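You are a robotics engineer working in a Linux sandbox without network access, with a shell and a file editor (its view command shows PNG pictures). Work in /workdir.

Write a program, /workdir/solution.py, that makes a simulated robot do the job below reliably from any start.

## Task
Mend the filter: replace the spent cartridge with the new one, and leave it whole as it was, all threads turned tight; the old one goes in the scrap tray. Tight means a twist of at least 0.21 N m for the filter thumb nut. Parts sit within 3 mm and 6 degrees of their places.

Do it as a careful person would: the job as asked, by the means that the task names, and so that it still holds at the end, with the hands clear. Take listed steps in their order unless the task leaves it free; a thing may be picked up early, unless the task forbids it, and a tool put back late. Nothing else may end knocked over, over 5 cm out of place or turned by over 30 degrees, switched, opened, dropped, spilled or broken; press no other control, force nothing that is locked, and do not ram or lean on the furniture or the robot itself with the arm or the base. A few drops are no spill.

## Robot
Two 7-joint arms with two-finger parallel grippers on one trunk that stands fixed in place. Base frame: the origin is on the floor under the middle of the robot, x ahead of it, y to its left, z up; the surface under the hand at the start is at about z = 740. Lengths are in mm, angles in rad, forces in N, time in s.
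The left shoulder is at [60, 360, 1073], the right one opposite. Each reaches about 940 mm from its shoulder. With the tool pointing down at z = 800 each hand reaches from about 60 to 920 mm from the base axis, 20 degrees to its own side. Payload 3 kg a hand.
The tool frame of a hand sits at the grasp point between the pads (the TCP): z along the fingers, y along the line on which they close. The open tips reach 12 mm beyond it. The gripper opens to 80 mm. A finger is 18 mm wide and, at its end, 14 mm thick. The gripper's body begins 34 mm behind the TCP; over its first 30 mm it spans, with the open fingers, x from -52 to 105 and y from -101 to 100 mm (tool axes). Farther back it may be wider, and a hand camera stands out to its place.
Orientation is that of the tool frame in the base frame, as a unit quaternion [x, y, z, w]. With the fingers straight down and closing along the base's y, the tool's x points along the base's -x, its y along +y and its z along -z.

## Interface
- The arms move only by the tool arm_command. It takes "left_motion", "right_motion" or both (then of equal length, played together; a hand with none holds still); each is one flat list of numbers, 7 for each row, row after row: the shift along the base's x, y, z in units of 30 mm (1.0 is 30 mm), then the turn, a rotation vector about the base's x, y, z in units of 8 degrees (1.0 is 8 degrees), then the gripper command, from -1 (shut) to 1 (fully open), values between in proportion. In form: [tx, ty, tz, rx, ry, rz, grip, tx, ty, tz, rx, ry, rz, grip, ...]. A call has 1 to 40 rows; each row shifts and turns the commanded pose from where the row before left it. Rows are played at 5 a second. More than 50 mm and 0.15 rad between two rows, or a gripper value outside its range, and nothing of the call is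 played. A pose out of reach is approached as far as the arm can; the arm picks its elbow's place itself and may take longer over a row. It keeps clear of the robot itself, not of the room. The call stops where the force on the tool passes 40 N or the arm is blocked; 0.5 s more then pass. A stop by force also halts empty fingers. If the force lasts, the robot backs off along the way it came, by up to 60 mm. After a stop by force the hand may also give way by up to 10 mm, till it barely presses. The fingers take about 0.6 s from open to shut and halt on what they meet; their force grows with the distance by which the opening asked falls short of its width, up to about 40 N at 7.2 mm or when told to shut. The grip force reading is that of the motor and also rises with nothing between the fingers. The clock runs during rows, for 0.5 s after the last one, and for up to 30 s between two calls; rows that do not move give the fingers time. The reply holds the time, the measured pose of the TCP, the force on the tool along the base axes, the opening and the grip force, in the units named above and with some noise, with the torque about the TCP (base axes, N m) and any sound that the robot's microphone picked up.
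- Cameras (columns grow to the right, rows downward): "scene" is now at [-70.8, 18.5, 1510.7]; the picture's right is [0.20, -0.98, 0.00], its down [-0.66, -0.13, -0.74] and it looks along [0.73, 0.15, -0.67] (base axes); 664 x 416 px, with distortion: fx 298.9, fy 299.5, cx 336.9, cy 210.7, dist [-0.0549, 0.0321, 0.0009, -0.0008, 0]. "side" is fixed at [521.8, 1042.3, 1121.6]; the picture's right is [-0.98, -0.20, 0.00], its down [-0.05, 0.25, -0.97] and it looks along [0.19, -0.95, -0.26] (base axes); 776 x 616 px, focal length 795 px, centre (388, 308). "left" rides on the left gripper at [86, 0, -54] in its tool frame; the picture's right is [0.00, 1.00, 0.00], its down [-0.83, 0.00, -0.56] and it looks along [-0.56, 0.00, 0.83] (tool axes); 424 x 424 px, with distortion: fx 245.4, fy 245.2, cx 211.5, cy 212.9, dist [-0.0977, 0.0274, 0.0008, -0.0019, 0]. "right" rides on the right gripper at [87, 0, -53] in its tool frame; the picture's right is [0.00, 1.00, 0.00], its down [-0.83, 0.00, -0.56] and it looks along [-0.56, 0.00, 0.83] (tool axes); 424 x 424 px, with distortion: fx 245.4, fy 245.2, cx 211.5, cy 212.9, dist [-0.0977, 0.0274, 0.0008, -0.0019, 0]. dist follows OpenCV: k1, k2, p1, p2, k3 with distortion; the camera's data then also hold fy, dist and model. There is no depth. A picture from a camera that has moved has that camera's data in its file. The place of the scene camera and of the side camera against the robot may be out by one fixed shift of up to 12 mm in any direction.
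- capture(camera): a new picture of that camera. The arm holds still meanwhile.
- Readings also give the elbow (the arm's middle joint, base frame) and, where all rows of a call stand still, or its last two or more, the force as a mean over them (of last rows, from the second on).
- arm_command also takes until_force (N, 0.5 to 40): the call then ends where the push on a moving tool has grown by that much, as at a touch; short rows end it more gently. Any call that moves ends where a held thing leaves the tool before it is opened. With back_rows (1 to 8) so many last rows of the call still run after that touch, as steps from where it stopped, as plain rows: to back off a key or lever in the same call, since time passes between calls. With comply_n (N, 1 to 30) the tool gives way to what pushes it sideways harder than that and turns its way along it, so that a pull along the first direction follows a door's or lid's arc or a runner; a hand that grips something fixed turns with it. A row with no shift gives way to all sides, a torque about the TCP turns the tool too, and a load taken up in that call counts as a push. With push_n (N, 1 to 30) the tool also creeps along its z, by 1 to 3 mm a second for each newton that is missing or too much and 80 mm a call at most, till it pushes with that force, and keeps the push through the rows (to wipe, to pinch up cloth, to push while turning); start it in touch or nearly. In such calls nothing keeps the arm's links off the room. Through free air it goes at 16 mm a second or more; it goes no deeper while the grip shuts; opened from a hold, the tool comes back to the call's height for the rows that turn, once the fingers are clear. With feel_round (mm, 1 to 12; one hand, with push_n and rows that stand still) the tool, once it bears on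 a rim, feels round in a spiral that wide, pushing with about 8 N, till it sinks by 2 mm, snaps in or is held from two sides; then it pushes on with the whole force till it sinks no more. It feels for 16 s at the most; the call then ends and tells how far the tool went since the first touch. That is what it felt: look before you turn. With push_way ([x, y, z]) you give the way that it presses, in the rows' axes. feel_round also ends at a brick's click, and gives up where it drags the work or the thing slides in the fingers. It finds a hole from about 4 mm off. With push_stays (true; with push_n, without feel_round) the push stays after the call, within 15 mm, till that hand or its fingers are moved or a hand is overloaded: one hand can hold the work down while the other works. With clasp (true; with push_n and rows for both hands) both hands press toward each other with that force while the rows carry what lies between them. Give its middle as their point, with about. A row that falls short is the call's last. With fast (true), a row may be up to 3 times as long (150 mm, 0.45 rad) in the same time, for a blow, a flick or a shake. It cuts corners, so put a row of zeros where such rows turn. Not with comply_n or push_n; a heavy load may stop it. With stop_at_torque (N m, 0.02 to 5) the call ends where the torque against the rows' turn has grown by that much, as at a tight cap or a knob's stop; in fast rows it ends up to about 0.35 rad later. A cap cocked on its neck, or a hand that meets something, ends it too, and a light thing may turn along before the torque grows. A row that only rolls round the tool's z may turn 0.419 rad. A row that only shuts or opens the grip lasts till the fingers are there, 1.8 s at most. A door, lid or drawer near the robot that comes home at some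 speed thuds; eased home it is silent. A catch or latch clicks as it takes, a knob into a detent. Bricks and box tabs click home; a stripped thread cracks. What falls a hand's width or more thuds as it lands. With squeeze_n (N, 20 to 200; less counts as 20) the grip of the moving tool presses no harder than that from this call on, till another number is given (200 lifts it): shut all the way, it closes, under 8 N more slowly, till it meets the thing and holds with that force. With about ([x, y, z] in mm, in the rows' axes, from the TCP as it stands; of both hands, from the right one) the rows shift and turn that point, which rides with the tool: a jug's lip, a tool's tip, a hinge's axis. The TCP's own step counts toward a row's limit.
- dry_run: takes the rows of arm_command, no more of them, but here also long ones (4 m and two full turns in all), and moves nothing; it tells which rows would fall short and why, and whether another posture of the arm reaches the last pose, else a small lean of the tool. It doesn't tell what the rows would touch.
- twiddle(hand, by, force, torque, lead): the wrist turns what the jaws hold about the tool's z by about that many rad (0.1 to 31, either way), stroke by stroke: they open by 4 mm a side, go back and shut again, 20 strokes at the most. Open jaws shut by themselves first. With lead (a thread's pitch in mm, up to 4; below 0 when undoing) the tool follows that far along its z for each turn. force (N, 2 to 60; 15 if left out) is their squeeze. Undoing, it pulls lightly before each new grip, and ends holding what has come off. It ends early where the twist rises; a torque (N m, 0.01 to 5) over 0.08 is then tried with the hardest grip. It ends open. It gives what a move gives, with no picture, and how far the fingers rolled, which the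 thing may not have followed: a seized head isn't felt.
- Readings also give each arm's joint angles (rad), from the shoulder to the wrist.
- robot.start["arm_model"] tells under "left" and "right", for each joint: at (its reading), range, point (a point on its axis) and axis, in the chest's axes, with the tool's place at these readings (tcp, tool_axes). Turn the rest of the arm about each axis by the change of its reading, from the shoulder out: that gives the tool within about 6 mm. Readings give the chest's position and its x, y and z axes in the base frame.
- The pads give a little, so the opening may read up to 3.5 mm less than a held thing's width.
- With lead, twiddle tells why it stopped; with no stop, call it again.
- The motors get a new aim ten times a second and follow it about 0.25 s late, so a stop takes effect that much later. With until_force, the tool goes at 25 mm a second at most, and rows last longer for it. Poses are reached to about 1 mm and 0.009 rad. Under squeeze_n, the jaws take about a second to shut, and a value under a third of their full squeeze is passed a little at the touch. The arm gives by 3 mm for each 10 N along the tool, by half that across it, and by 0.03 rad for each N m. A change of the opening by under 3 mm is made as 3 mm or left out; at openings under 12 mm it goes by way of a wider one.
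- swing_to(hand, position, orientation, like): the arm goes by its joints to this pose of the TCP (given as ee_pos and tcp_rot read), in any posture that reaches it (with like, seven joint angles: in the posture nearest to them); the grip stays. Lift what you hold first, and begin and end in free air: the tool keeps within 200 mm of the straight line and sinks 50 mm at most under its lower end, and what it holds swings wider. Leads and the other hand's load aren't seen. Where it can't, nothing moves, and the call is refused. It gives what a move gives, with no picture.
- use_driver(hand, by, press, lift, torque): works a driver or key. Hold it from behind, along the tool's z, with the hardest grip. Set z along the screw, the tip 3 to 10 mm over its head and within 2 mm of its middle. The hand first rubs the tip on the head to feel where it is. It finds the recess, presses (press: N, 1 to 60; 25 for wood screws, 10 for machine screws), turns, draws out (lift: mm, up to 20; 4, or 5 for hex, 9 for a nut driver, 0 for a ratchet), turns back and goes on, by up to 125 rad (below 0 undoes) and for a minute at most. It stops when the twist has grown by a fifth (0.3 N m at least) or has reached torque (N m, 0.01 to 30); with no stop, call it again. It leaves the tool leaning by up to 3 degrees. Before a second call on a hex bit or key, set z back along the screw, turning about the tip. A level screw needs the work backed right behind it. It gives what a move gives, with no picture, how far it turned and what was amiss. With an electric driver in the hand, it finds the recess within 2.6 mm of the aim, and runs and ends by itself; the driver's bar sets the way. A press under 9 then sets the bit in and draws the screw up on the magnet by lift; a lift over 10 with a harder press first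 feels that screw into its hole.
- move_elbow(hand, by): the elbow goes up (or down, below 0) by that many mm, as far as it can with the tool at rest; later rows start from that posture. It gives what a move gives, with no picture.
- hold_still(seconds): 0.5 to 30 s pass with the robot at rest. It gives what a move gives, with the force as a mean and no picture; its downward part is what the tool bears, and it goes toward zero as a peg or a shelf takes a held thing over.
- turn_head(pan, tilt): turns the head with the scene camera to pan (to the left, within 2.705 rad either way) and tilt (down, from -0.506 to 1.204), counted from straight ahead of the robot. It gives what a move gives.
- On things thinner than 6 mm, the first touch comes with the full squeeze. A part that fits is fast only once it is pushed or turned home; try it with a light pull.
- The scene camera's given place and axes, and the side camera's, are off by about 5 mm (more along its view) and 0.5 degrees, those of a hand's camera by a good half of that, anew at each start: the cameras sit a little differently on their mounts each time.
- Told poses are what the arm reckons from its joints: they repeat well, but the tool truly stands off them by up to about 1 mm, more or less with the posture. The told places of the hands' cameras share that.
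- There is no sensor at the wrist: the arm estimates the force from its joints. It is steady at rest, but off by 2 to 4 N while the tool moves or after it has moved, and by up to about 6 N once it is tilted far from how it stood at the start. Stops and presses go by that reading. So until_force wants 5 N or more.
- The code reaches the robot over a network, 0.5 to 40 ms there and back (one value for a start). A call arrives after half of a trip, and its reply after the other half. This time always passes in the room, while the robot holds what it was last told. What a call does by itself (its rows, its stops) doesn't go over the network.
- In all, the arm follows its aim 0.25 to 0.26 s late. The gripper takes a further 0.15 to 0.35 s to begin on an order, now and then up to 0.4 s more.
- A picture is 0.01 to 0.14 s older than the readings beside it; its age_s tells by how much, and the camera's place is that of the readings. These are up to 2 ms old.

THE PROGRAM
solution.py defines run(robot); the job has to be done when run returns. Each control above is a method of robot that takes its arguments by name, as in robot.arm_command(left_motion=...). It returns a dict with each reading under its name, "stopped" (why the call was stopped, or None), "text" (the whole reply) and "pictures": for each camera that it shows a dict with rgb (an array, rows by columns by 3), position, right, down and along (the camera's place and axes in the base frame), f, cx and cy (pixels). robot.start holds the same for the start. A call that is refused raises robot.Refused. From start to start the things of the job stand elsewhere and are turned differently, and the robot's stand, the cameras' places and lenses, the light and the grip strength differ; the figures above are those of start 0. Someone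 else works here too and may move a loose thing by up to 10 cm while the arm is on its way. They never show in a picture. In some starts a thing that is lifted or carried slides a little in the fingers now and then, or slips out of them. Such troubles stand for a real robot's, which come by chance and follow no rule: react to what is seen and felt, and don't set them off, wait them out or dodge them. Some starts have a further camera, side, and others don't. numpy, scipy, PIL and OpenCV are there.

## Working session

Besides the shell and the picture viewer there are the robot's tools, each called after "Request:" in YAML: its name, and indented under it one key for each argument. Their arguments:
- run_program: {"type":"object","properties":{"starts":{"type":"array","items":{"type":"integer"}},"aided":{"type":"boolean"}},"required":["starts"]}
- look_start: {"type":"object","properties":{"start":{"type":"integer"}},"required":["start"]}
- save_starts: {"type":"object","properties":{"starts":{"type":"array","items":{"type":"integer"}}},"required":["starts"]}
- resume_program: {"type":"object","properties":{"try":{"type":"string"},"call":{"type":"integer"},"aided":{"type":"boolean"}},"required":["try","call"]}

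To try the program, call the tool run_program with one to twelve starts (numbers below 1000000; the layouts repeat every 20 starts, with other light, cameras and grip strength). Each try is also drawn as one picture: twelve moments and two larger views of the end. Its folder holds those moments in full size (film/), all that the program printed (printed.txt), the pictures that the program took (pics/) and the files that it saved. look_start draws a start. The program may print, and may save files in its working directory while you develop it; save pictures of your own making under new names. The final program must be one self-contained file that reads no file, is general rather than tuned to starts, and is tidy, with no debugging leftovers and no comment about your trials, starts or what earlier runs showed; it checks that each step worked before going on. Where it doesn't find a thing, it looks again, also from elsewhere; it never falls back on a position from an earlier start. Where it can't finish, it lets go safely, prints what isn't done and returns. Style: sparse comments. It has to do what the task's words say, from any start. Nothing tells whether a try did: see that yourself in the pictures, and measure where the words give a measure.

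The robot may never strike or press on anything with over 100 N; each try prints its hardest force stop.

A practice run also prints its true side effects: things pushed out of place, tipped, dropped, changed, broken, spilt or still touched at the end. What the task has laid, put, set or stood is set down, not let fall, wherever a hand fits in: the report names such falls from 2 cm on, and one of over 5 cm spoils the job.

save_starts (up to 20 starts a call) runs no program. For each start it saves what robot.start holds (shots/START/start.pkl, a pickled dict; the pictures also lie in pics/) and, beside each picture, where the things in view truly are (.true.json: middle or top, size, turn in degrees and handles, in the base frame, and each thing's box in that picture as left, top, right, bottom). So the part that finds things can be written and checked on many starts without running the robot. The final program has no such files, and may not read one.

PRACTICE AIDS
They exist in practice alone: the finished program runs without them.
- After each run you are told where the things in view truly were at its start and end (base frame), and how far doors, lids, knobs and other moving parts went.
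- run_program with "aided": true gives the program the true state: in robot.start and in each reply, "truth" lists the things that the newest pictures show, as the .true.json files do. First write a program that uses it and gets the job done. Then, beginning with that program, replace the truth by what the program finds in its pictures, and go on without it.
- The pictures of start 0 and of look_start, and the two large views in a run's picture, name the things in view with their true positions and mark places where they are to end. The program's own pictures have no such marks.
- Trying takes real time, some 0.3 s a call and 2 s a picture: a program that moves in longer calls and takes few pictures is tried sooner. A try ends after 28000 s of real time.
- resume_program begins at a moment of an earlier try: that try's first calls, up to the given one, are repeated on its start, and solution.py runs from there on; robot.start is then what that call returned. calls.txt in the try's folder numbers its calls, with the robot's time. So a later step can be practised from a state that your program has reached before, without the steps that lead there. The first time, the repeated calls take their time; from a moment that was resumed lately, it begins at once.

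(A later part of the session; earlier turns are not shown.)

View /workdir/v/scenes0.png

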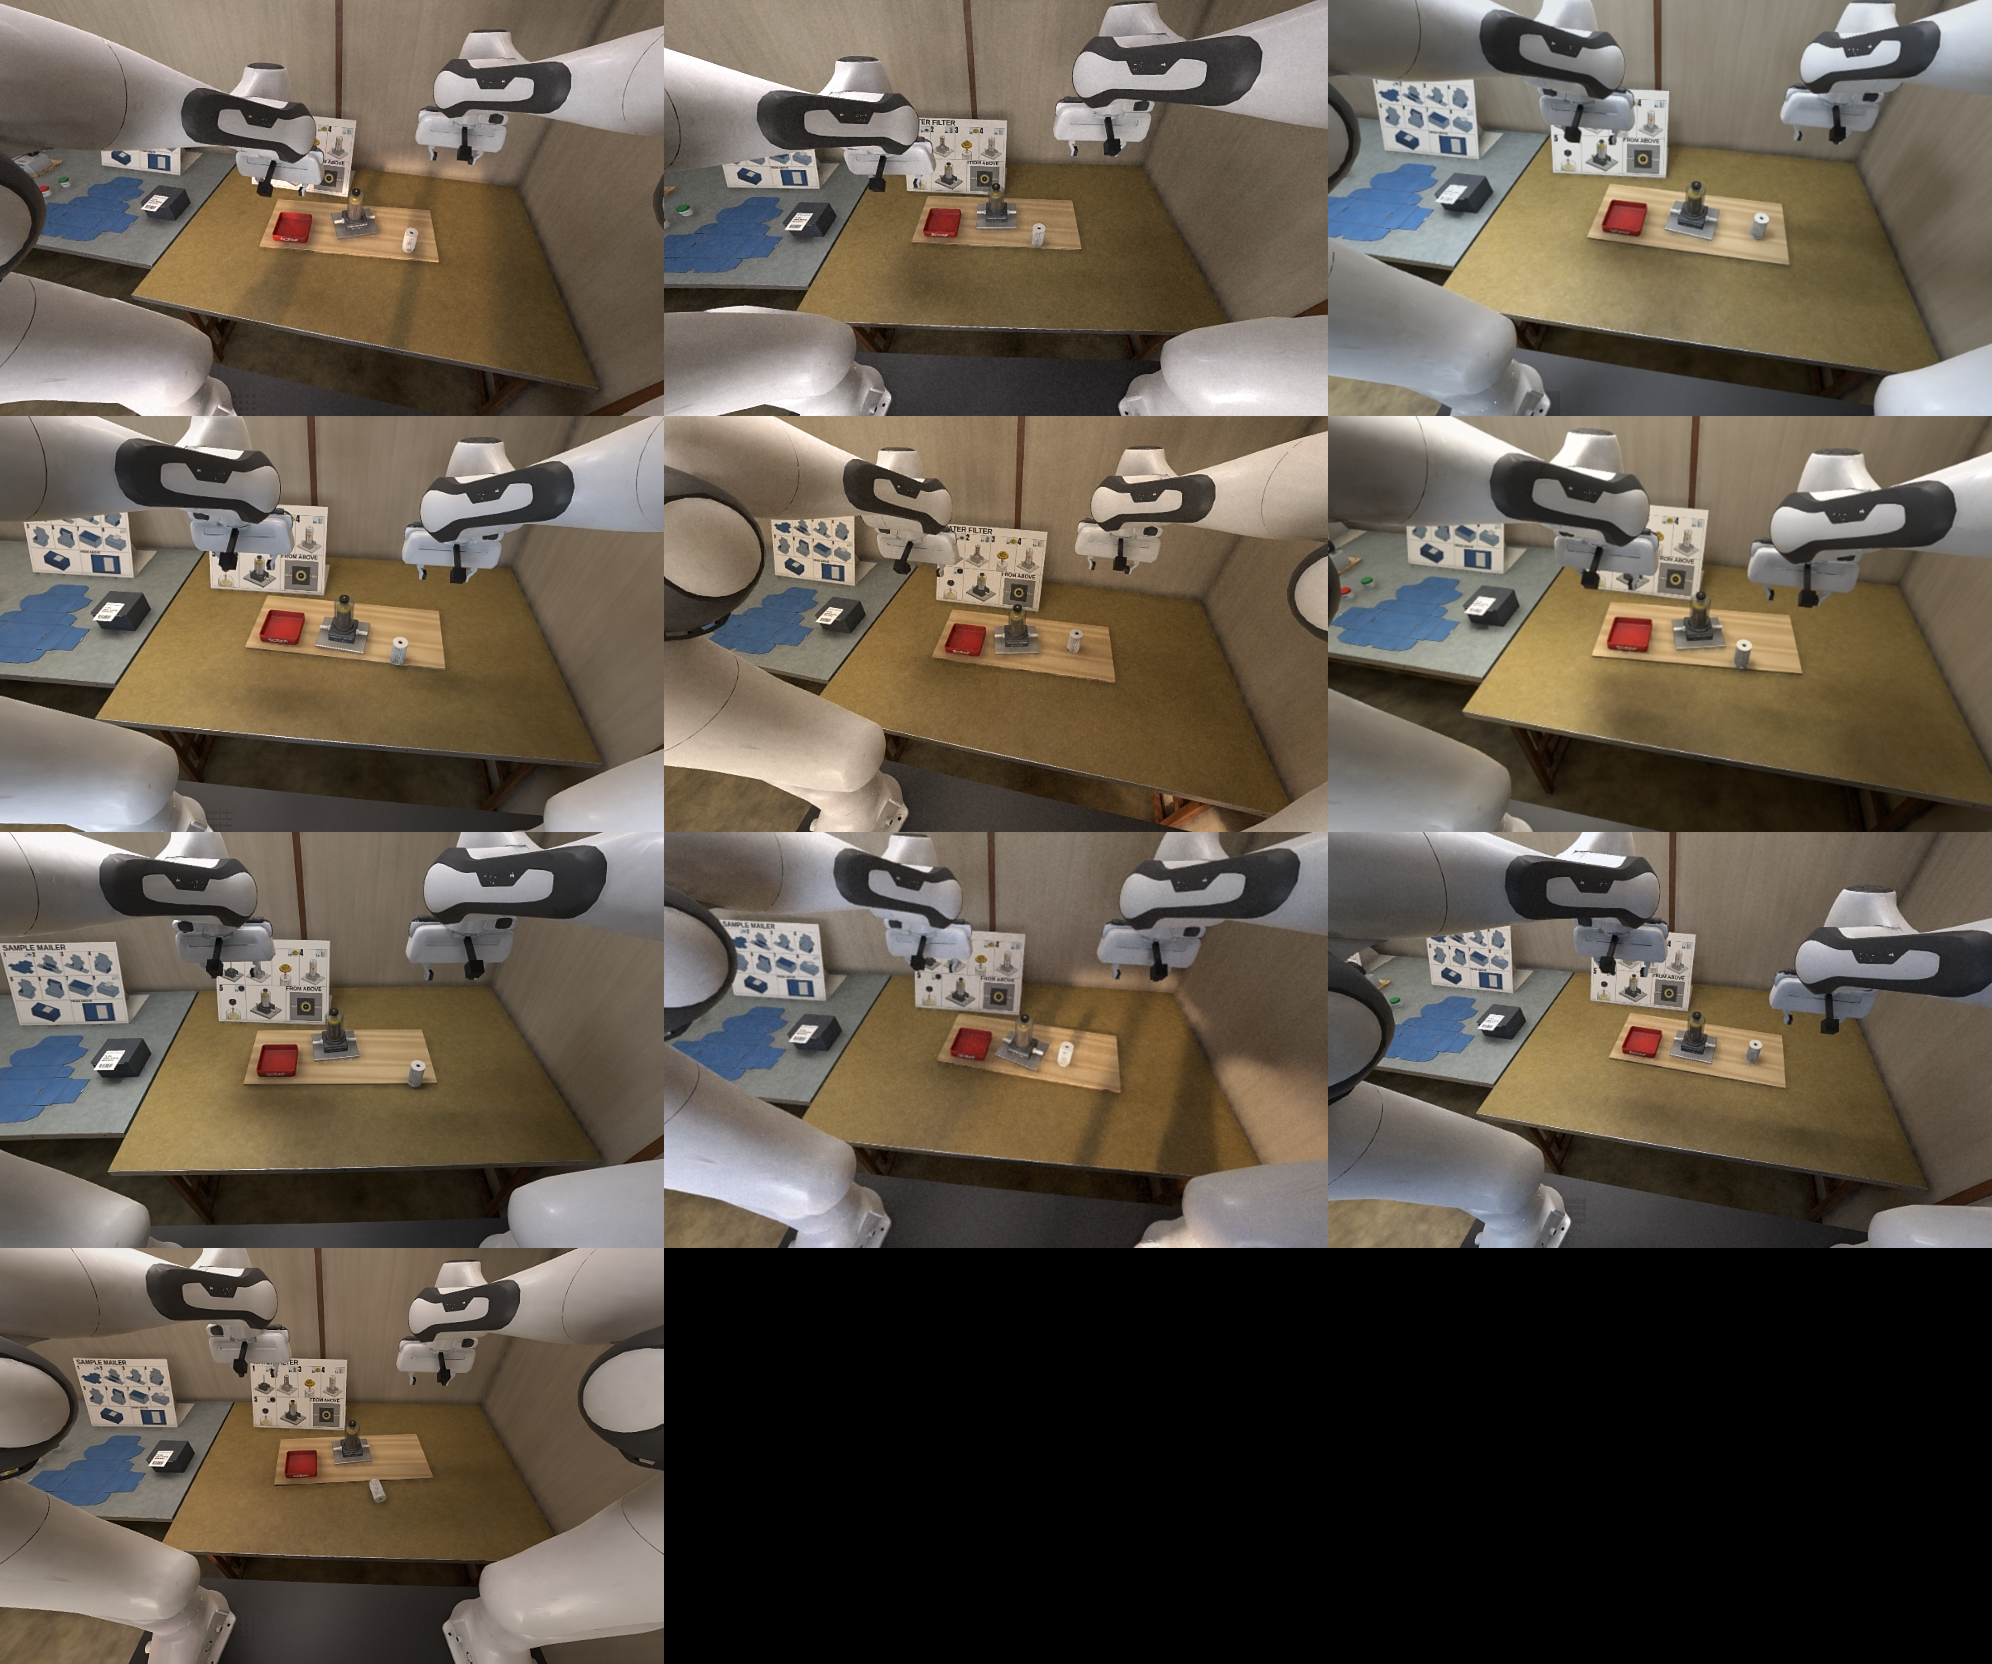

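View /workdir/v/scenes1.png

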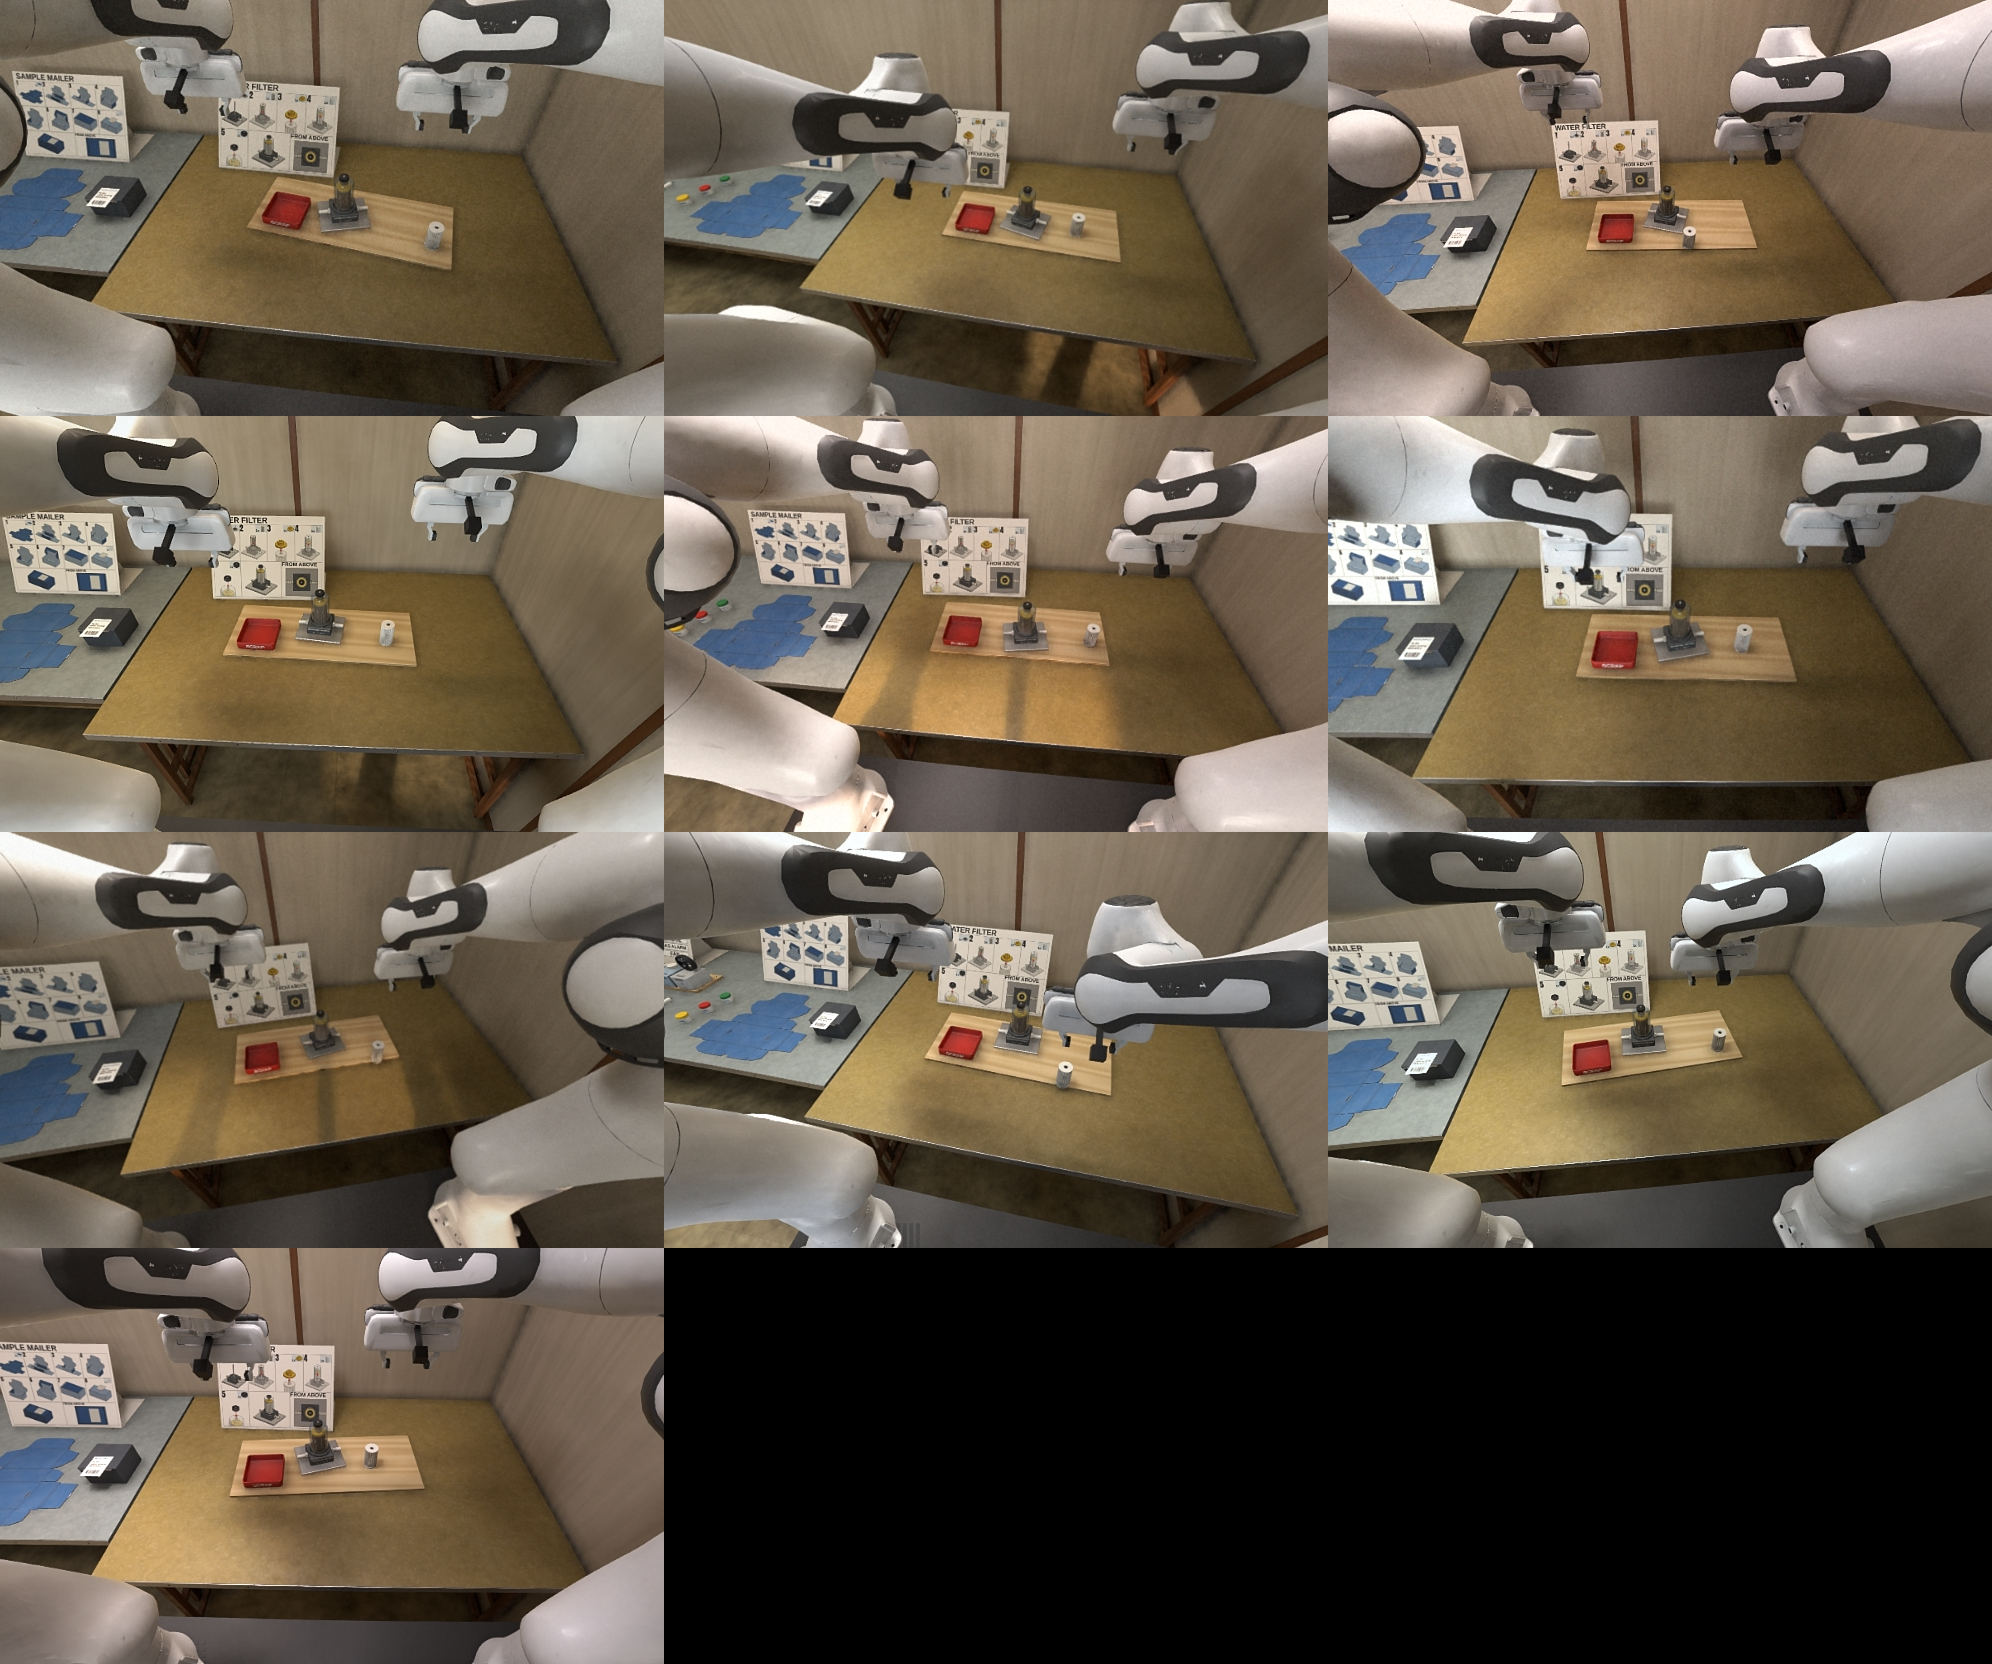

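```bash
cd /workdir; cat shots/9/pics/000_scene.true.json | python3 -m json.tool | grep -A28 '"new cart' | tr -d ' \n'; echo
python3 -c "
import pickle
for s in range(20):
    d=pickle.load(open(f'shots/{s}/start.pkl','rb'))
    print(s,[(c,p['rgb'].shape[:2],p['f'],p['cx'],p['cy'],p.get('model')) for c,p in d['pictures'].items() if c in('scene','right')], d['pictures']['right']['dist'], d['pictures']['right']['position']-d['right_ee_pos'])
"
cat > common.py <<'EOF'
import numpy as np, cv2
from scipy.spatial.transform import Rotation as Rot
DOWN = Rot.from_quat([0,1,0,0])
class H:
    def __init__(s, robot):
        s.r=robot; s.last=robot.start; s.grip={'left':1.0,'right':1.0}
    def pose(s,h):
        return np.array(s.last[h+'_ee_pos']), Rot.from_quat(s.last[h+'_tcp_rot'])
    def go(s,h,p,R=None,step=40,grip=None,**kw):
        p0,R0=s.pose(h)
        R=R0 if R is None else R
        d=np.array(p)-p0; rv=(R*R0.inv()).as_rotvec()
        n=max(1,int(np.ceil(max(np.linalg.norm(d)/step,np.linalg.norm(rv)/0.14))))
        if grip is not None: s.grip[h]=grip
        row=list(d/n/30)+list(rv/n/np.radians(8))+[s.grip[h]]
        s.last=s.r.arm_command(**{h+'_motion':[float(x) for x in row]*n},**kw)
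        return s.last
EOF
cat > solution.py <<'EOF'
import numpy as np, cv2, time
from scipy.spatial.transform import Rotation as Rot
DOWN = Rot.from_quat([0,1,0,0])
class H:
    def __init__(s, robot):
        s.r=robot; s.last=robot.start; s.grip={'left':1.0,'right':1.0}
    def pose(s,h):
        return np.array(s.last[h+'_ee_pos']), Rot.from_quat(s.last[h+'_tcp_rot'])
    def go(s,h,p,R=None,step=40,grip=None,**kw):
        p0,R0=s.pose(h)
        R=R0 if R is None else R
        d=np.array(p)-p0; rv=(R*R0.inv()).as_rotvec()
        n=max(1,int(np.ceil(max(np.linalg.norm(d)/step,np.linalg.norm(rv)/0.14))))
        if grip is not None: s.grip[h]=grip
        row=list(d/n/30)+list(rv/n/np.radians(8))+[s.grip[h]]
        s.last=s.r.arm_command(**{h+'_motion':[float(x) for x in row]*n},**kw)
        return s.last
def run(robot):
    h=H(robot)
    T={t['name']:t for t in robot.start['truth']}
    f=np.array(T['filter thumb nut']['centre'])
    print(dir(robot))
    r=h.go('left',[720,300,980],Rot.from_euler('y',-25,degrees=True)*DOWN)
    print(r['text'], r.keys(), list(r['pictures']))
    r=robot.capture(camera='left'); print(r['text'], r.keys(), list(r['pictures']))
    h.go('left',[450,400,1050],DOWN)
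    h.go('right',f+[0,0,100],DOWN); robot.capture(camera='right')
    h.go('right',f+[0,0,40],DOWN); robot.capture(camera='right')
    h.go('right',f+[-70,0,-20],Rot.from_euler('y',-35,degrees=True)*DOWN); robot.capture(camera='right')
    h.go('right',f+[-70,0,100],DOWN)
    c=np.array(T['new cartridge']['centre'])
    h.go('right',c+[0,0,200],DOWN); robot.capture(camera='right')
    h.go('right',c+[0,0,70],DOWN); robot.capture(camera='right')
    h.go('right',c+[0,0,200],DOWN)
EOF
```

```text
"name":"newcartridge","centre":[475.0,-125.0,760.0],"size":[42.0,42.0,75.0],"yaw":104.0,"tilt":90,"foot_top_z":[731.0,790.0],"box":[368,231,387,255]},{"name":"pressureplate","centre":[676.0,-33.0,
0 [('scene', (416, 664), 298.9, 336.9, 210.7, 'radial'), ('right', (424, 424), 245.4, 211.5, 212.9, 'radial')] [-0.0977  0.0274  0.0008 -0.0019  0.    ] [-87.5   0.4  53.4]
1 [('scene', (416, 664), 275.6, 336.9, 210.7, 'radial'), ('right', (424, 424), 245.4, 211.5, 212.9, 'radial')] [-0.0977  0.0274  0.0008 -0.0019  0.    ] [-85.8  -0.8  54. ]
2 [('scene', (416, 664), 319.6, 336.9, 210.7, 'radial'), ('right', (424, 424), 245.4, 211.5, 212.9, 'radial')] [-0.0977  0.0274  0.0008 -0.0019  0.    ] [-86.1   0.6  53.9]
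3 [('scene', (416, 664), 336.1, 336.9, 210.7, 'radial'), ('right', (424, 424), 245.4, 211.5, 212.9, 'radial')] [-0.0977  0.0274  0.0008 -0.0019  0.    ] [-86.4  -0.5  54.1]
4 [('scene', (416, 664), 294.7, 336.9, 210.7, 'radial'), ('right', (424, 424), 245.4, 211.5, 212.9, 'radial')] [-0.0977  0.0274  0.0008 -0.0019  0.    ] [-85.6   0.7  54.2]
5 [('scene', (416, 664), 356.6, 336.9, 210.7, 'radial'), ('right', (424, 424), 245.4, 211.5, 212.9, 'radial')] [-0.0977  0.0274  0.0008 -0.0019  0.    ] [-85.6   0.   54. ]
6 [('scene', (416, 664), 318.6, 336.9, 210.7, 'radial'), ('right', (424, 424), 245.4, 211.5, 212.9, 'radial')] [-0.0977  0.0274  0.0008 -0.0019  0.    ] [-85.7   0.2  54.4]
7 [('scene', (416, 664), 296.1, 336.9, 210.7, 'radial'), ('right', (424, 424), 245.4, 211.5, 212.9, 'radial')] [-0.0977  0.0274  0.0008 -0.0019  0.    ] [-85.8  -1.   54.3]
8 [('scene', (416, 664), 297.2, 336.9, 210.7, 'radial'), ('right', (424, 424), 245.4, 211.5, 212.9, 'radial')] [-0.0977  0.0274  0.0008 -0.0019  0.    ] [-87.1   0.2  54.1]
9 [('scene', (416, 664), 258.4, 336.9, 210.7, 'radial'), ('right', (424, 424), 245.4, 211.5, 212.9, 'radial')] [-0.0977  0.0274  0.0008 -0.0019  0.    ] [-85.5   0.5  54.3]
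10 [('scene', (416, 664), 347.6, 336.9, 210.7, 'radial'), ('right', (424, 424), 245.4, 211.5, 212.9, 'radial')] [-0.0977  0.0274  0.0008 -0.0019  0.    ] [-86.3  -0.9  54.4]
11 [('scene', (416, 664), 304.2, 336.9, 210.7, 'radial'), ('right', (424, 424), 245.4, 211.5, 212.9, 'radial')] [-0.0977  0.0274  0.0008 -0.0019  0.    ] [-86.2   0.6  54.2]
12 [('scene', (416, 664), 268.4, 336.9, 210.7, 'radial'), ('right', (424, 424), 245.4, 211.5, 212.9, 'radial')] [-0.0977  0.0274  0.0008 -0.0019  0.    ] [-85.8   0.5  54.2]
13 [('scene', (416, 664), 335.0, 336.9, 210.7, 'radial'), ('right', (424, 424), 245.4, 211.5, 212.9, 'radial')] [-0.0977  0.0274  0.0008 -0.0019  0.    ] [-86.3  -0.9  54.2]
14 [('scene', (416, 664), 288.0, 336.9, 210.7, 'radial'), ('right', (424, 424), 245.4, 211.5, 212.9, 'radial')] [-0.0977  0.0274  0.0008 -0.0019  0.    ] [-85.9   0.4  54.1]
15 [('scene', (416, 664), 349.0, 336.9, 210.7, 'radial'), ('right', (424, 424), 245.4, 211.5, 212.9, 'radial')] [-0.0977  0.0274  0.0008 -0.0019  0.    ] [-86.    0.6  54.2]
16 [('scene', (416, 664), 277.9, 336.9, 210.7, 'radial'), ('right', (424, 424), 245.4, 211.5, 212.9, 'radial')] [-0.0977  0.0274  0.0008 -0.0019  0.    ] [-86.3  -0.8  54.2]
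17 [('scene', (416, 664), 313.5, 336.9, 210.7, 'radial'), ('right', (424, 424), 245.4, 211.5, 212.9, 'radial')] [-0.0977  0.0274  0.0008 -0.0019  0.    ] [-87.1  -0.1  54.3]
18 [('scene', (416, 664), 294.0, 336.9, 210.7, 'radial'), ('right', (424, 424), 245.4, 211.5, 212.9, 'radial')] [-0.0977  0.0274  0.0008 -0.0019  0.    ] [-87.1  -0.1  54.1]
19 [('scene', (416, 664), 308.4, 336.9, 210.7, 'radial'), ('right', (424, 424), 245.4, 211.5, 212.9, 'radial')] [-0.0977  0.0274  0.0008 -0.0019  0.    ] [-85.9   0.3  54.5]
```

Request:
run_program:
  starts: [0]
  aided: true

```text
start 0: the program ran to its end; ended at 15 s after 15 calls; force stops 0; side effects: none; picture: runs/002_start0/film.png
truly, at the start (base frame, mm): filter head middle [711.0, 113.0, 828.0], turned -67.0 degrees; new cartridge middle [637.0, -82.0, 786.0], turned -92.0 degrees; pressure plate middle [711.0, 113.0, 874.0], turned -67.0 degrees; filter bowl middle [711.0, 113.0, 840.0], turned -67.0 degrees; filter thumb nut middle [711.0, 113.0, 896.0], turned -67.0 degrees; spent cartridge middle [711.0, 113.0, 828.0], turned -67.0 degrees; scrap top [639.0, 322.0, 753.0], turned -85.0 degrees; scrap tray middle [639.0, 322.0, 764.0], turned -85.0 degrees; filter parts board middle [697.0, 126.0, 744.0], turned -85.0 degrees
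truly, at the end (base frame, mm): filter head middle [711.0, 113.0, 828.0], turned -67.0 degrees; new cartridge middle [637.0, -82.0, 786.0], turned -92.0 degrees; pressure plate middle [711.0, 113.0, 874.0], turned -67.0 degrees; filter bowl middle [711.0, 113.0, 840.0], turned -67.0 degrees; filter thumb nut middle [711.0, 113.0, 896.0], turned -67.0 degrees; spent cartridge middle [711.0, 113.0, 828.0], turned -67.0 degrees; scrap top [639.0, 322.0, 753.0], turned -85.0 degrees; filter parts board middle [697.0, 126.0, 744.0], turned -85.0 degrees; scrap tray middle [639.0, 322.0, 764.0], turned -85.0 degrees
['Refused', '__class__', '__delattr__', '__dict__', '__dir__', '__doc__', '__eq__', '__firstlineno__', '__format__', '__ge__', '__getattr__', '__getattribute__', '__getstate__', '__gt__', '__hash__', '__init__', '__init_subclass__', '__le__', '__lt__', '__module__', '__ne__', '__new__', '__reduce__', '__reduce_ex__', '__repr__', '__setattr__', '__sizeof__', '__static_attributes__', '__str__', '__subclasshook__', '__weakref__', '_answer', '_n', 'start']
clock: 2.0
left_ee_pos: [719.9, 299.8, 981.2]
left_tcp_rot: [0.002, 0.977, 0.0, 0.213]
left_ft_force: [-0.6, -0.3, 0.8]
left_torque: [-0.01, 0.1, -0.06]
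left_gripper_width: 79.9
left_gripper_force: 0.0
left_joint angles: [0.017, 0.297, 0.07, 2.075, -0.154, 0.347, 0.211]
left_elbow: [231.0, 351.2, 1350.9]
right_ee_pos: [630.3, -137.2, 1113.6]
right_tcp_rot: [0.0, 1.0, 0.0, 0.0]
right_ft_force: [0.6, 1.0, 0.1]
right_torque: [-0.01, 0.0, 0.04]
right_gripper_width: 79.9
right_gripper_force: 0.0
right_joint angles: [0.281, 0.173, 0.098, 1.738, -0.017, 1.232, 0.384]
right_elbow: [187.0, -315.0, 1370.2]
left joints allow a turn about the tool's z of: [4.363, -2.618]
chest position: [-0.2, -0.1, 1072.9]
chest axes: [[1.0, 0.0, 0.0003], [0.0, 1.0, 0.0001], [-0.0003, -0.0001, 1.0]]
head pan, tilt: [0.197, 0.737] dict_keys(['stopped', 'text', 'clock', 'left_ee_pos', 'left_tcp_rot', 'left_ft_force', 'left_torque', 'left_gripper_width', 'left_gripper_force', 'left_joint angles', 'left_elbow', 'right_ee_pos', 'right_tcp_rot', 'right_ft_force', 'right_torque', 'right_gripper_width', 'right_gripper_force', 'right_joint angles', 'right_elbow', "left joints allow a turn about the tool's z of", 'chest position', 'chest axes', 'head pan, tilt', 'truth', 'pictures']) []
taken dict_keys(['stopped', 'text', 'taken', 'truth', 'pictures']) ['left']
```

```bash
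cd /workdir; ls -R runs/002_start0 | head -80; cat runs/002_start0/calls.txt | cut -c1-200; cat > mont.py <<'EOF'
import sys
from PIL import Image, ImageDraw
out=sys.argv[1]; sc=float(sys.argv[2]); cols=int(sys.argv[3]); fs=sys.argv[4:]
ims=[Image.open(f).convert('RGB') for f in fs]
ims=[i.resize((int(i.width*sc),int(i.height*sc)),Image.LANCZOS) for i in ims]
w=max(i.width for i in ims); h=max(i.height for i in ims)
W=Image.new('RGB',(w*min(cols,len(ims)),h*((len(ims)+cols-1)//cols)))
for k,i in enumerate(ims):
    ImageDraw.Draw(i).text((3,3),'/'.join(fs[k].split('/')[-3:]),fill=(255,255,0))
    W.paste(i,((k%cols)*w,(k//cols)*h))
W.save(out)
EOF
python3 mont.py v/m.png 1.5 3 $(ls runs/002_start0/pics/*.png | grep -v '/000_')
```

```text
runs/002_start0:
calls.txt
film
film.png
pics
printed.txt
solution.py

runs/002_start0/film:
00_0s.png
01_0s.png
02_6s.png
03_6s.png
04_6s.png
05_6s.png
06_12s.png
07_12s.png
08_12s.png
09_12s.png
10_15s.png
11_15s.png

runs/002_start0/pics:
000_left.json
000_left.png
000_right.json
000_right.png
000_scene.json
000_scene.png
000_side.json
000_side.png
002_left.json
002_left.png
006_right.json
006_right.png
008_right.json
008_right.png
010_right.json
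010_right.png
014_right.json
014_right.png
016_right.json
016_right.png
1 2.0 s arm_command
2 2.0 s capture
3 4.1 s arm_command
4 6.5 s arm_command
5 6.5 s capture
6 7.6 s arm_command
7 7.6 s capture
8 9.4 s arm_command
9 9.4 s capture
10 10.9 s arm_command
11 12.4 s arm_command
12 12.4 s capture
13 13.8 s arm_command
14 13.8 s capture
15 15.1 s arm_command
```

View /workdir/v/m.png

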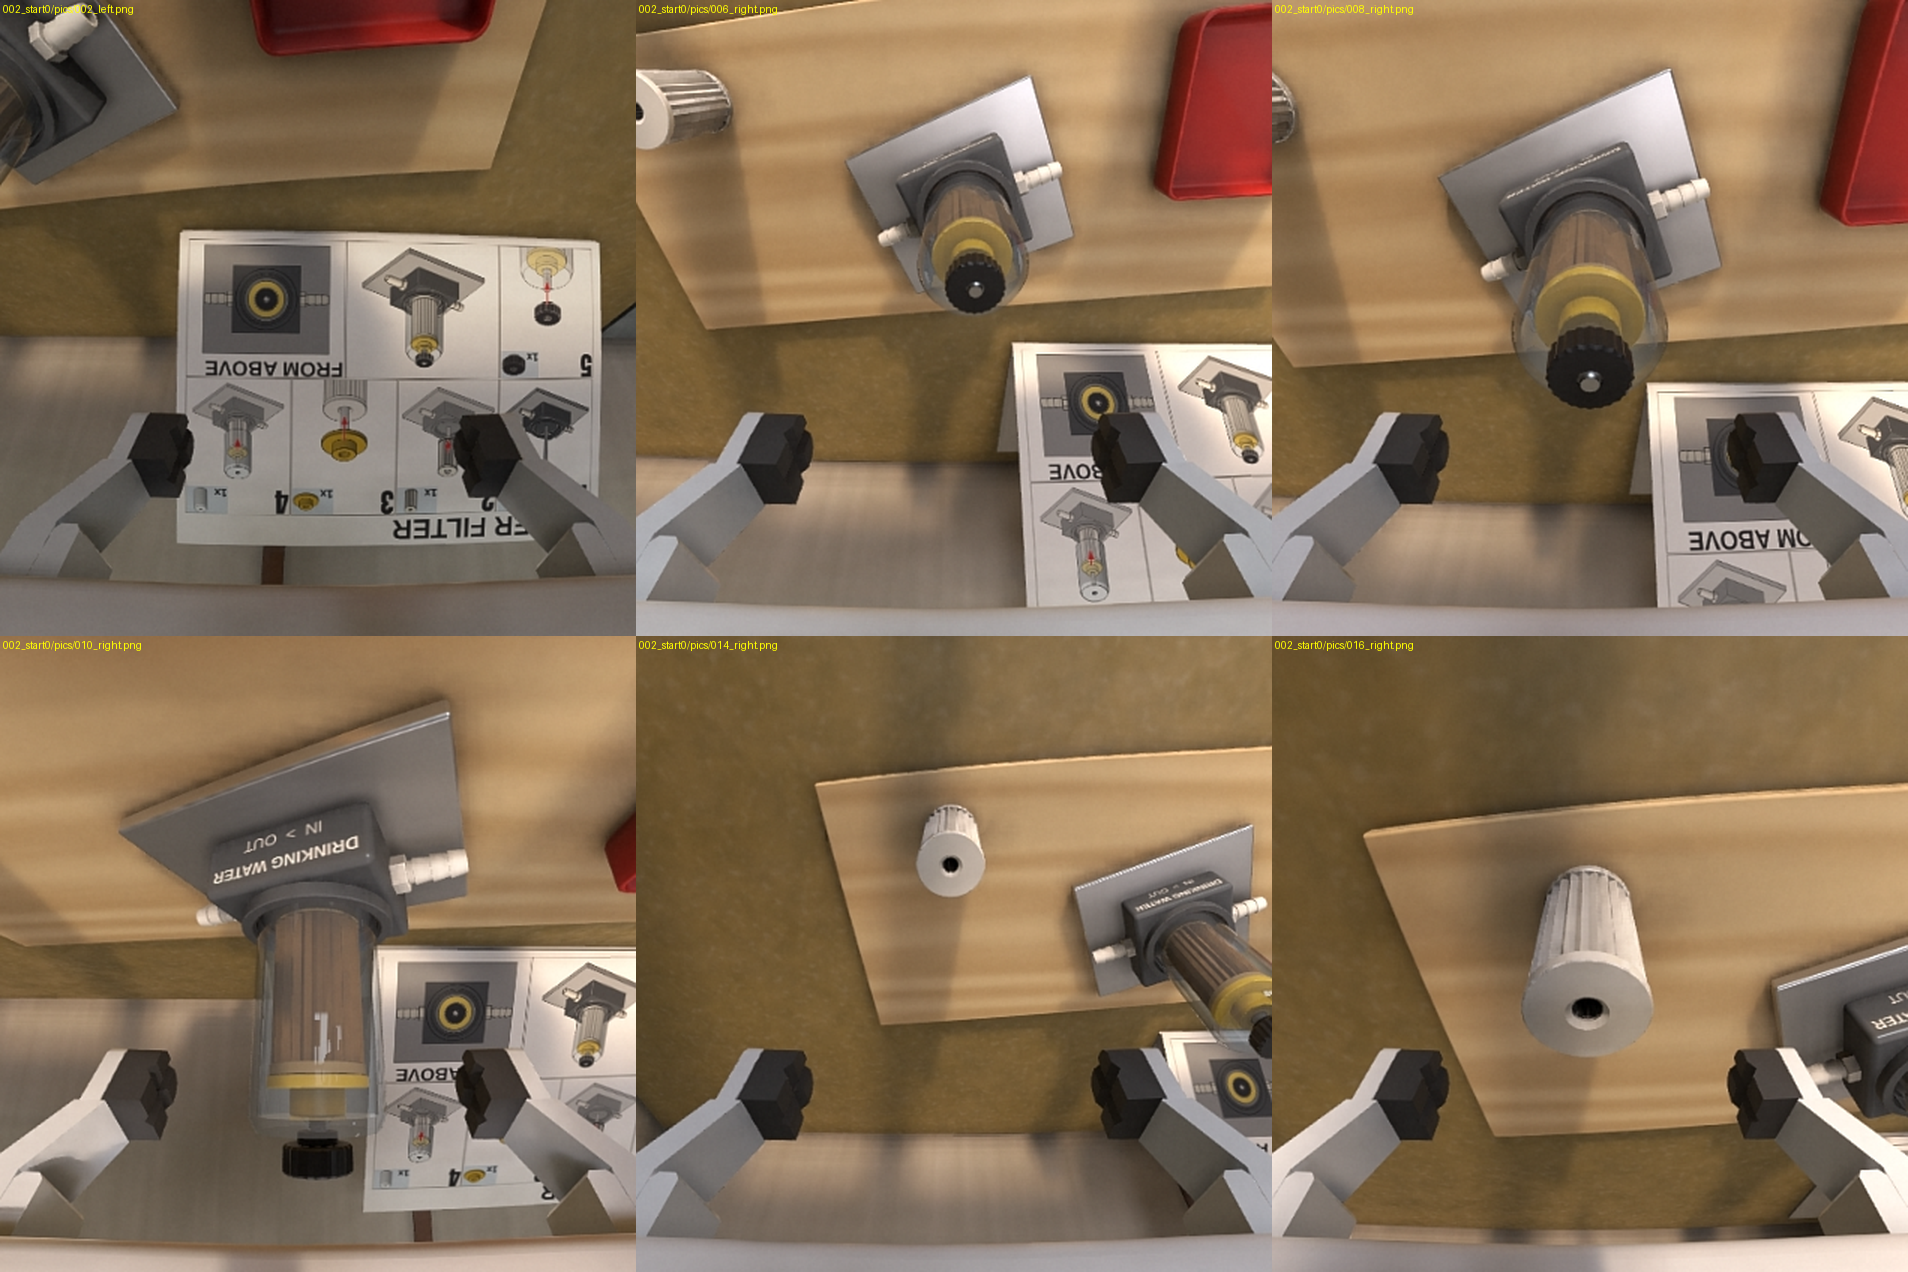

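```bash
cd /workdir; cat > common.py <<'EOF'
import numpy as np, cv2, time
from scipy.spatial.transform import Rotation as Rot
DOWN = Rot.from_quat([0,1,0,0])
def ori(yaw=0,tilt=0):
    return Rot.from_euler('z',yaw,degrees=True)*Rot.from_euler('y',-tilt,degrees=True)*DOWN
def G(w): return float(np.clip(w/40-1,-1,1))
class H:
    def __init__(s, robot, h):
        s.r=robot; s.last=robot.start; s.h=h; s.grip=1.0 if robot.start[h+'_gripper_width']>75 else -1.0; s.T={}; s.note(robot.start)
    def note(s,r):
        for t in r.get('truth',[]): s.T[t['name']]=t
        if s.h+'_ee_pos' in r: s.last=r
        return r
    def show(s,tag=''):
        r=s.last;h=s.h
        extra=[l for l in r['text'].split('\n') if not l.startswith(('left_','right_','chest','head','clock'))]
        R=Rot.from_quat(r[h+'_tcp_rot'])
        print(tag,'t',r['clock'],r[h+'_ee_pos'],np.round((R*DOWN.inv()).as_euler('xyz',degrees=True),2),'F',r[h+'_ft_force'],'T',r[h+'_torque'],'w',r[h+'_gripper_width'],r[h+'_gripper_force'],r['stopped'],extra)
    def pose(s):
        return np.array(s.last[s.h+'_ee_pos']), Rot.from_quat(s.last[s.h+'_tcp_rot'])
    def rows(s,rows,**kw):
        return s.note(s.r.arm_command(**{s.h+'_motion':[float(x) for r in rows for x in r]},**kw))
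    def go(s,p,R=None,step=40,grip=None,**kw):
        p0,R0=s.pose()
        R=R0 if R is None else R
        d=np.array(p)-p0; rv=(R*R0.inv()).as_rotvec()
        n=max(1,int(np.ceil(max(np.linalg.norm(d)/step,np.linalg.norm(rv)/0.14))))
        if grip is not None: s.grip=grip
        row=list(d/n/30)+list(rv/n/np.radians(8))+[s.grip]
        return s.rows([row]*n,**kw)
    def jaws(s,g,n=1,**kw):
        s.grip=g
        return s.rows([[0]*6+[g]]*n,**kw)
    def cap(s,c=None):
        return s.note(s.r.capture(camera=c or s.h))
    def tr(s,n):
        t=s.T[n]; print('   truth',n,t['centre'],t['yaw'],t['tilt'])
        return np.array(t['centre'])
EOF
cat > e.py <<'EOF'
def run(robot):
    h=H(robot,'left')
    f=h.tr('filter thumb nut')
    h.go(f+[0,0,100],ori()); h.show('go')
    for i in range(3):
        h.jaws(1); h.show('still')
    for i in range(3):
        h.rows([[1,0,0,0,0,0,1]]); h.show('+30')
        h.rows([[-1,0,0,0,0,0,1]]); h.show('-30')
    for i in range(3):
        h.rows([[0,0.01,0,0,0,0,1]]); h.show('+.3')
    h.go(f+[0,0,30],ori()); h.show('go')
    h.go(f+[0,0,30],ori()); h.show('go')
    h.go([f[0],f[1],902.5],ori(),grip=G(45),until_force=8); h.show('down')
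    h.cap()
    for i in range(4):
        r=h.note(robot.twiddle(hand='left',by=-12.0,force=30,lead=-1.0)); h.show('tw')
        h.cap(); h.tr('filter thumb nut')
        if r['left_gripper_width']<31: break
    h.cap('side')
EOF
cat common.py e.py > solution.py
```

```text
(no output)
```

Request:
run_program:
  starts: [0]
  aided: true

```text
start 0: the program ran to its end; ended at 210 s after 26 calls; force stops 0; side effects: wf nut is still touched; picture: runs/003_start0/film.png
truly, at the start (base frame, mm): filter head middle [711.0, 113.0, 828.0], turned -67.0 degrees; new cartridge middle [637.0, -82.0, 786.0], turned -92.0 degrees; pressure plate middle [711.0, 113.0, 874.0], turned -67.0 degrees; filter bowl middle [711.0, 113.0, 840.0], turned -67.0 degrees; filter thumb nut middle [711.0, 113.0, 896.0], turned -67.0 degrees; spent cartridge middle [711.0, 113.0, 828.0], turned -67.0 degrees; scrap top [639.0, 322.0, 753.0], turned -85.0 degrees; scrap tray middle [639.0, 322.0, 764.0], turned -85.0 degrees; filter parts board middle [697.0, 126.0, 744.0], turned -85.0 degrees
truly, at the end (base frame, mm): filter head middle [712.0, 113.0, 828.0], turned -67.0 degrees; new cartridge middle [637.0, -82.0, 786.0], turned -92.0 degrees; pressure plate middle [712.0, 113.0, 874.0], turned -67.0 degrees; filter bowl middle [712.0, 113.0, 840.0], turned -67.0 degrees; filter thumb nut middle [711.0, 113.0, 910.0], turned 18.0 degrees; spent cartridge middle [712.0, 113.0, 828.0], turned -67.0 degrees; scrap top [639.0, 322.0, 753.0], turned -85.0 degrees; filter parts board middle [697.0, 126.0, 744.0], turned -85.0 degrees; scrap tray middle [639.0, 322.0, 764.0], turned -85.0 degrees; water filter leaflet middle [969.0, 375.0, 873.0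], turned -91.0 degrees
.11 -0.11  0.  ] F [1.1, -0.4, 1.1] T [-0.03, 0.18, -0.01] w 79.9 0.0 None ["left joints allow a turn about the tool's z of: [4.363, -1.745]"]
+30 t 8.6 [740.8, 111.8, 996.8] [-0.11  0.    0.  ] F [-1.3, 0.0, -0.3] T [0.04, -0.1, 0.02] w 79.9 0.1 None ["left joints allow a turn about the tool's z of: [4.363, -1.745]"]
-30 t 9.3 [710.7, 112.7, 995.4] [ 0.   -0.11  0.  ] F [-0.6, 0.3, 0.6] T [-0.08, -0.12, -0.02] w 79.9 0.1 None ["left joints allow a turn about the tool's z of: [4.363, -1.745]"]
+.3 t 10.0 [710.6, 112.6, 996.1] [ 0.   -0.11  0.  ] F [-1.3, 0.2, 0.5] T [-0.09, -0.2, -0.13] w 79.9 0.1 None ["left joints allow a turn about the tool's z of: [4.363, -1.745]"]
+.3 t 10.7 [710.7, 112.5, 996.0] [ 0.   -0.11  0.  ] F [-1.3, 0.2, 0.6] T [-0.11, -0.2, -0.13] w 79.9 0.1 None ["left joints allow a turn about the tool's z of: [4.363, -1.745]"]
+.3 t 11.4 [710.4, 113.3, 995.7] [0. 0. 0.] F [-1.3, 0.3, 0.3] T [-0.19, -0.22, -0.05] w 79.9 0.0 None ["left joints allow a turn about the tool's z of: [4.363, -1.745]"]
go t 12.4 [711.7, 112.7, 927.0] [ 0.   -0.11  0.  ] F [-1.1, 1.1, 0.9] T [-0.08, -0.19, -0.1] w 79.9 0.1 None ["left joints allow a turn about the tool's z of: [4.363, -1.745]"]
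go t 13.1 [710.3, 113.7, 925.6] [0. 0. 0.] F [-0.7, 0.1, 0.0] T [0.07, -0.19, -0.03] w 79.9 0.0 None ["left joints allow a turn about the tool's z of: [4.363, -1.745]"]
down t 14.5 [711.2, 113.1, 902.8] [ 0.   -0.11  0.  ] F [0.5, 0.1, 0.8] T [-0.05, 0.09, -0.04] w 45.1 0.0 None ["left joints allow a turn about the tool's z of: [4.538, -2.094]"]
tw t 76.6 [711.9, 112.7, 905.1] [ -0.66   0.64 -32.05] F [-0.6, -0.3, -0.8] T [-0.03, -0.08, 0.03] w 44.0 0.1 None ['fingers rolled: -12.008', 'strokes: 6']
   truth filter thumb nut [711.0, 113.0, 899.0] -101.0 0
tw t 141.4 [711.9, 112.1, 907.2] [ -0.84   0.69 -64.43] F [-1.7, -0.1, 0.3] T [-0.04, -0.13, -0.18] w 43.7 0.0 None ['fingers rolled: -12.008', 'strokes: 6']
   truth filter thumb nut [712.0, 113.0, 901.0] -139.0 0
tw t 192.6 [711.7, 112.6, 908.6] [ 0.7   0.45 83.03] F [-0.4, 0.0, 0.3] T [-0.17, -0.06, -0.16] w 42.5 0.0 None ['fingers rolled: -12.008', 'strokes: 5']
   truth filter thumb nut [712.0, 113.0, 903.0] -172.0 0
tw t 210.3 [711.4, 111.9, 914.9] [ 0.82  0.3  93.08] F [-1.4, 0.1, -0.5] T [0.01, -0.12, -0.12] w 27.8 27.3 it has come off its thread and is still held ['fingers rolled: -3.316', 'strokes: 2', 'stopped: it has come off its thread and is still held']
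   truth filter thumb nut [711.0, 113.0, 910.0] 18.0 2
```

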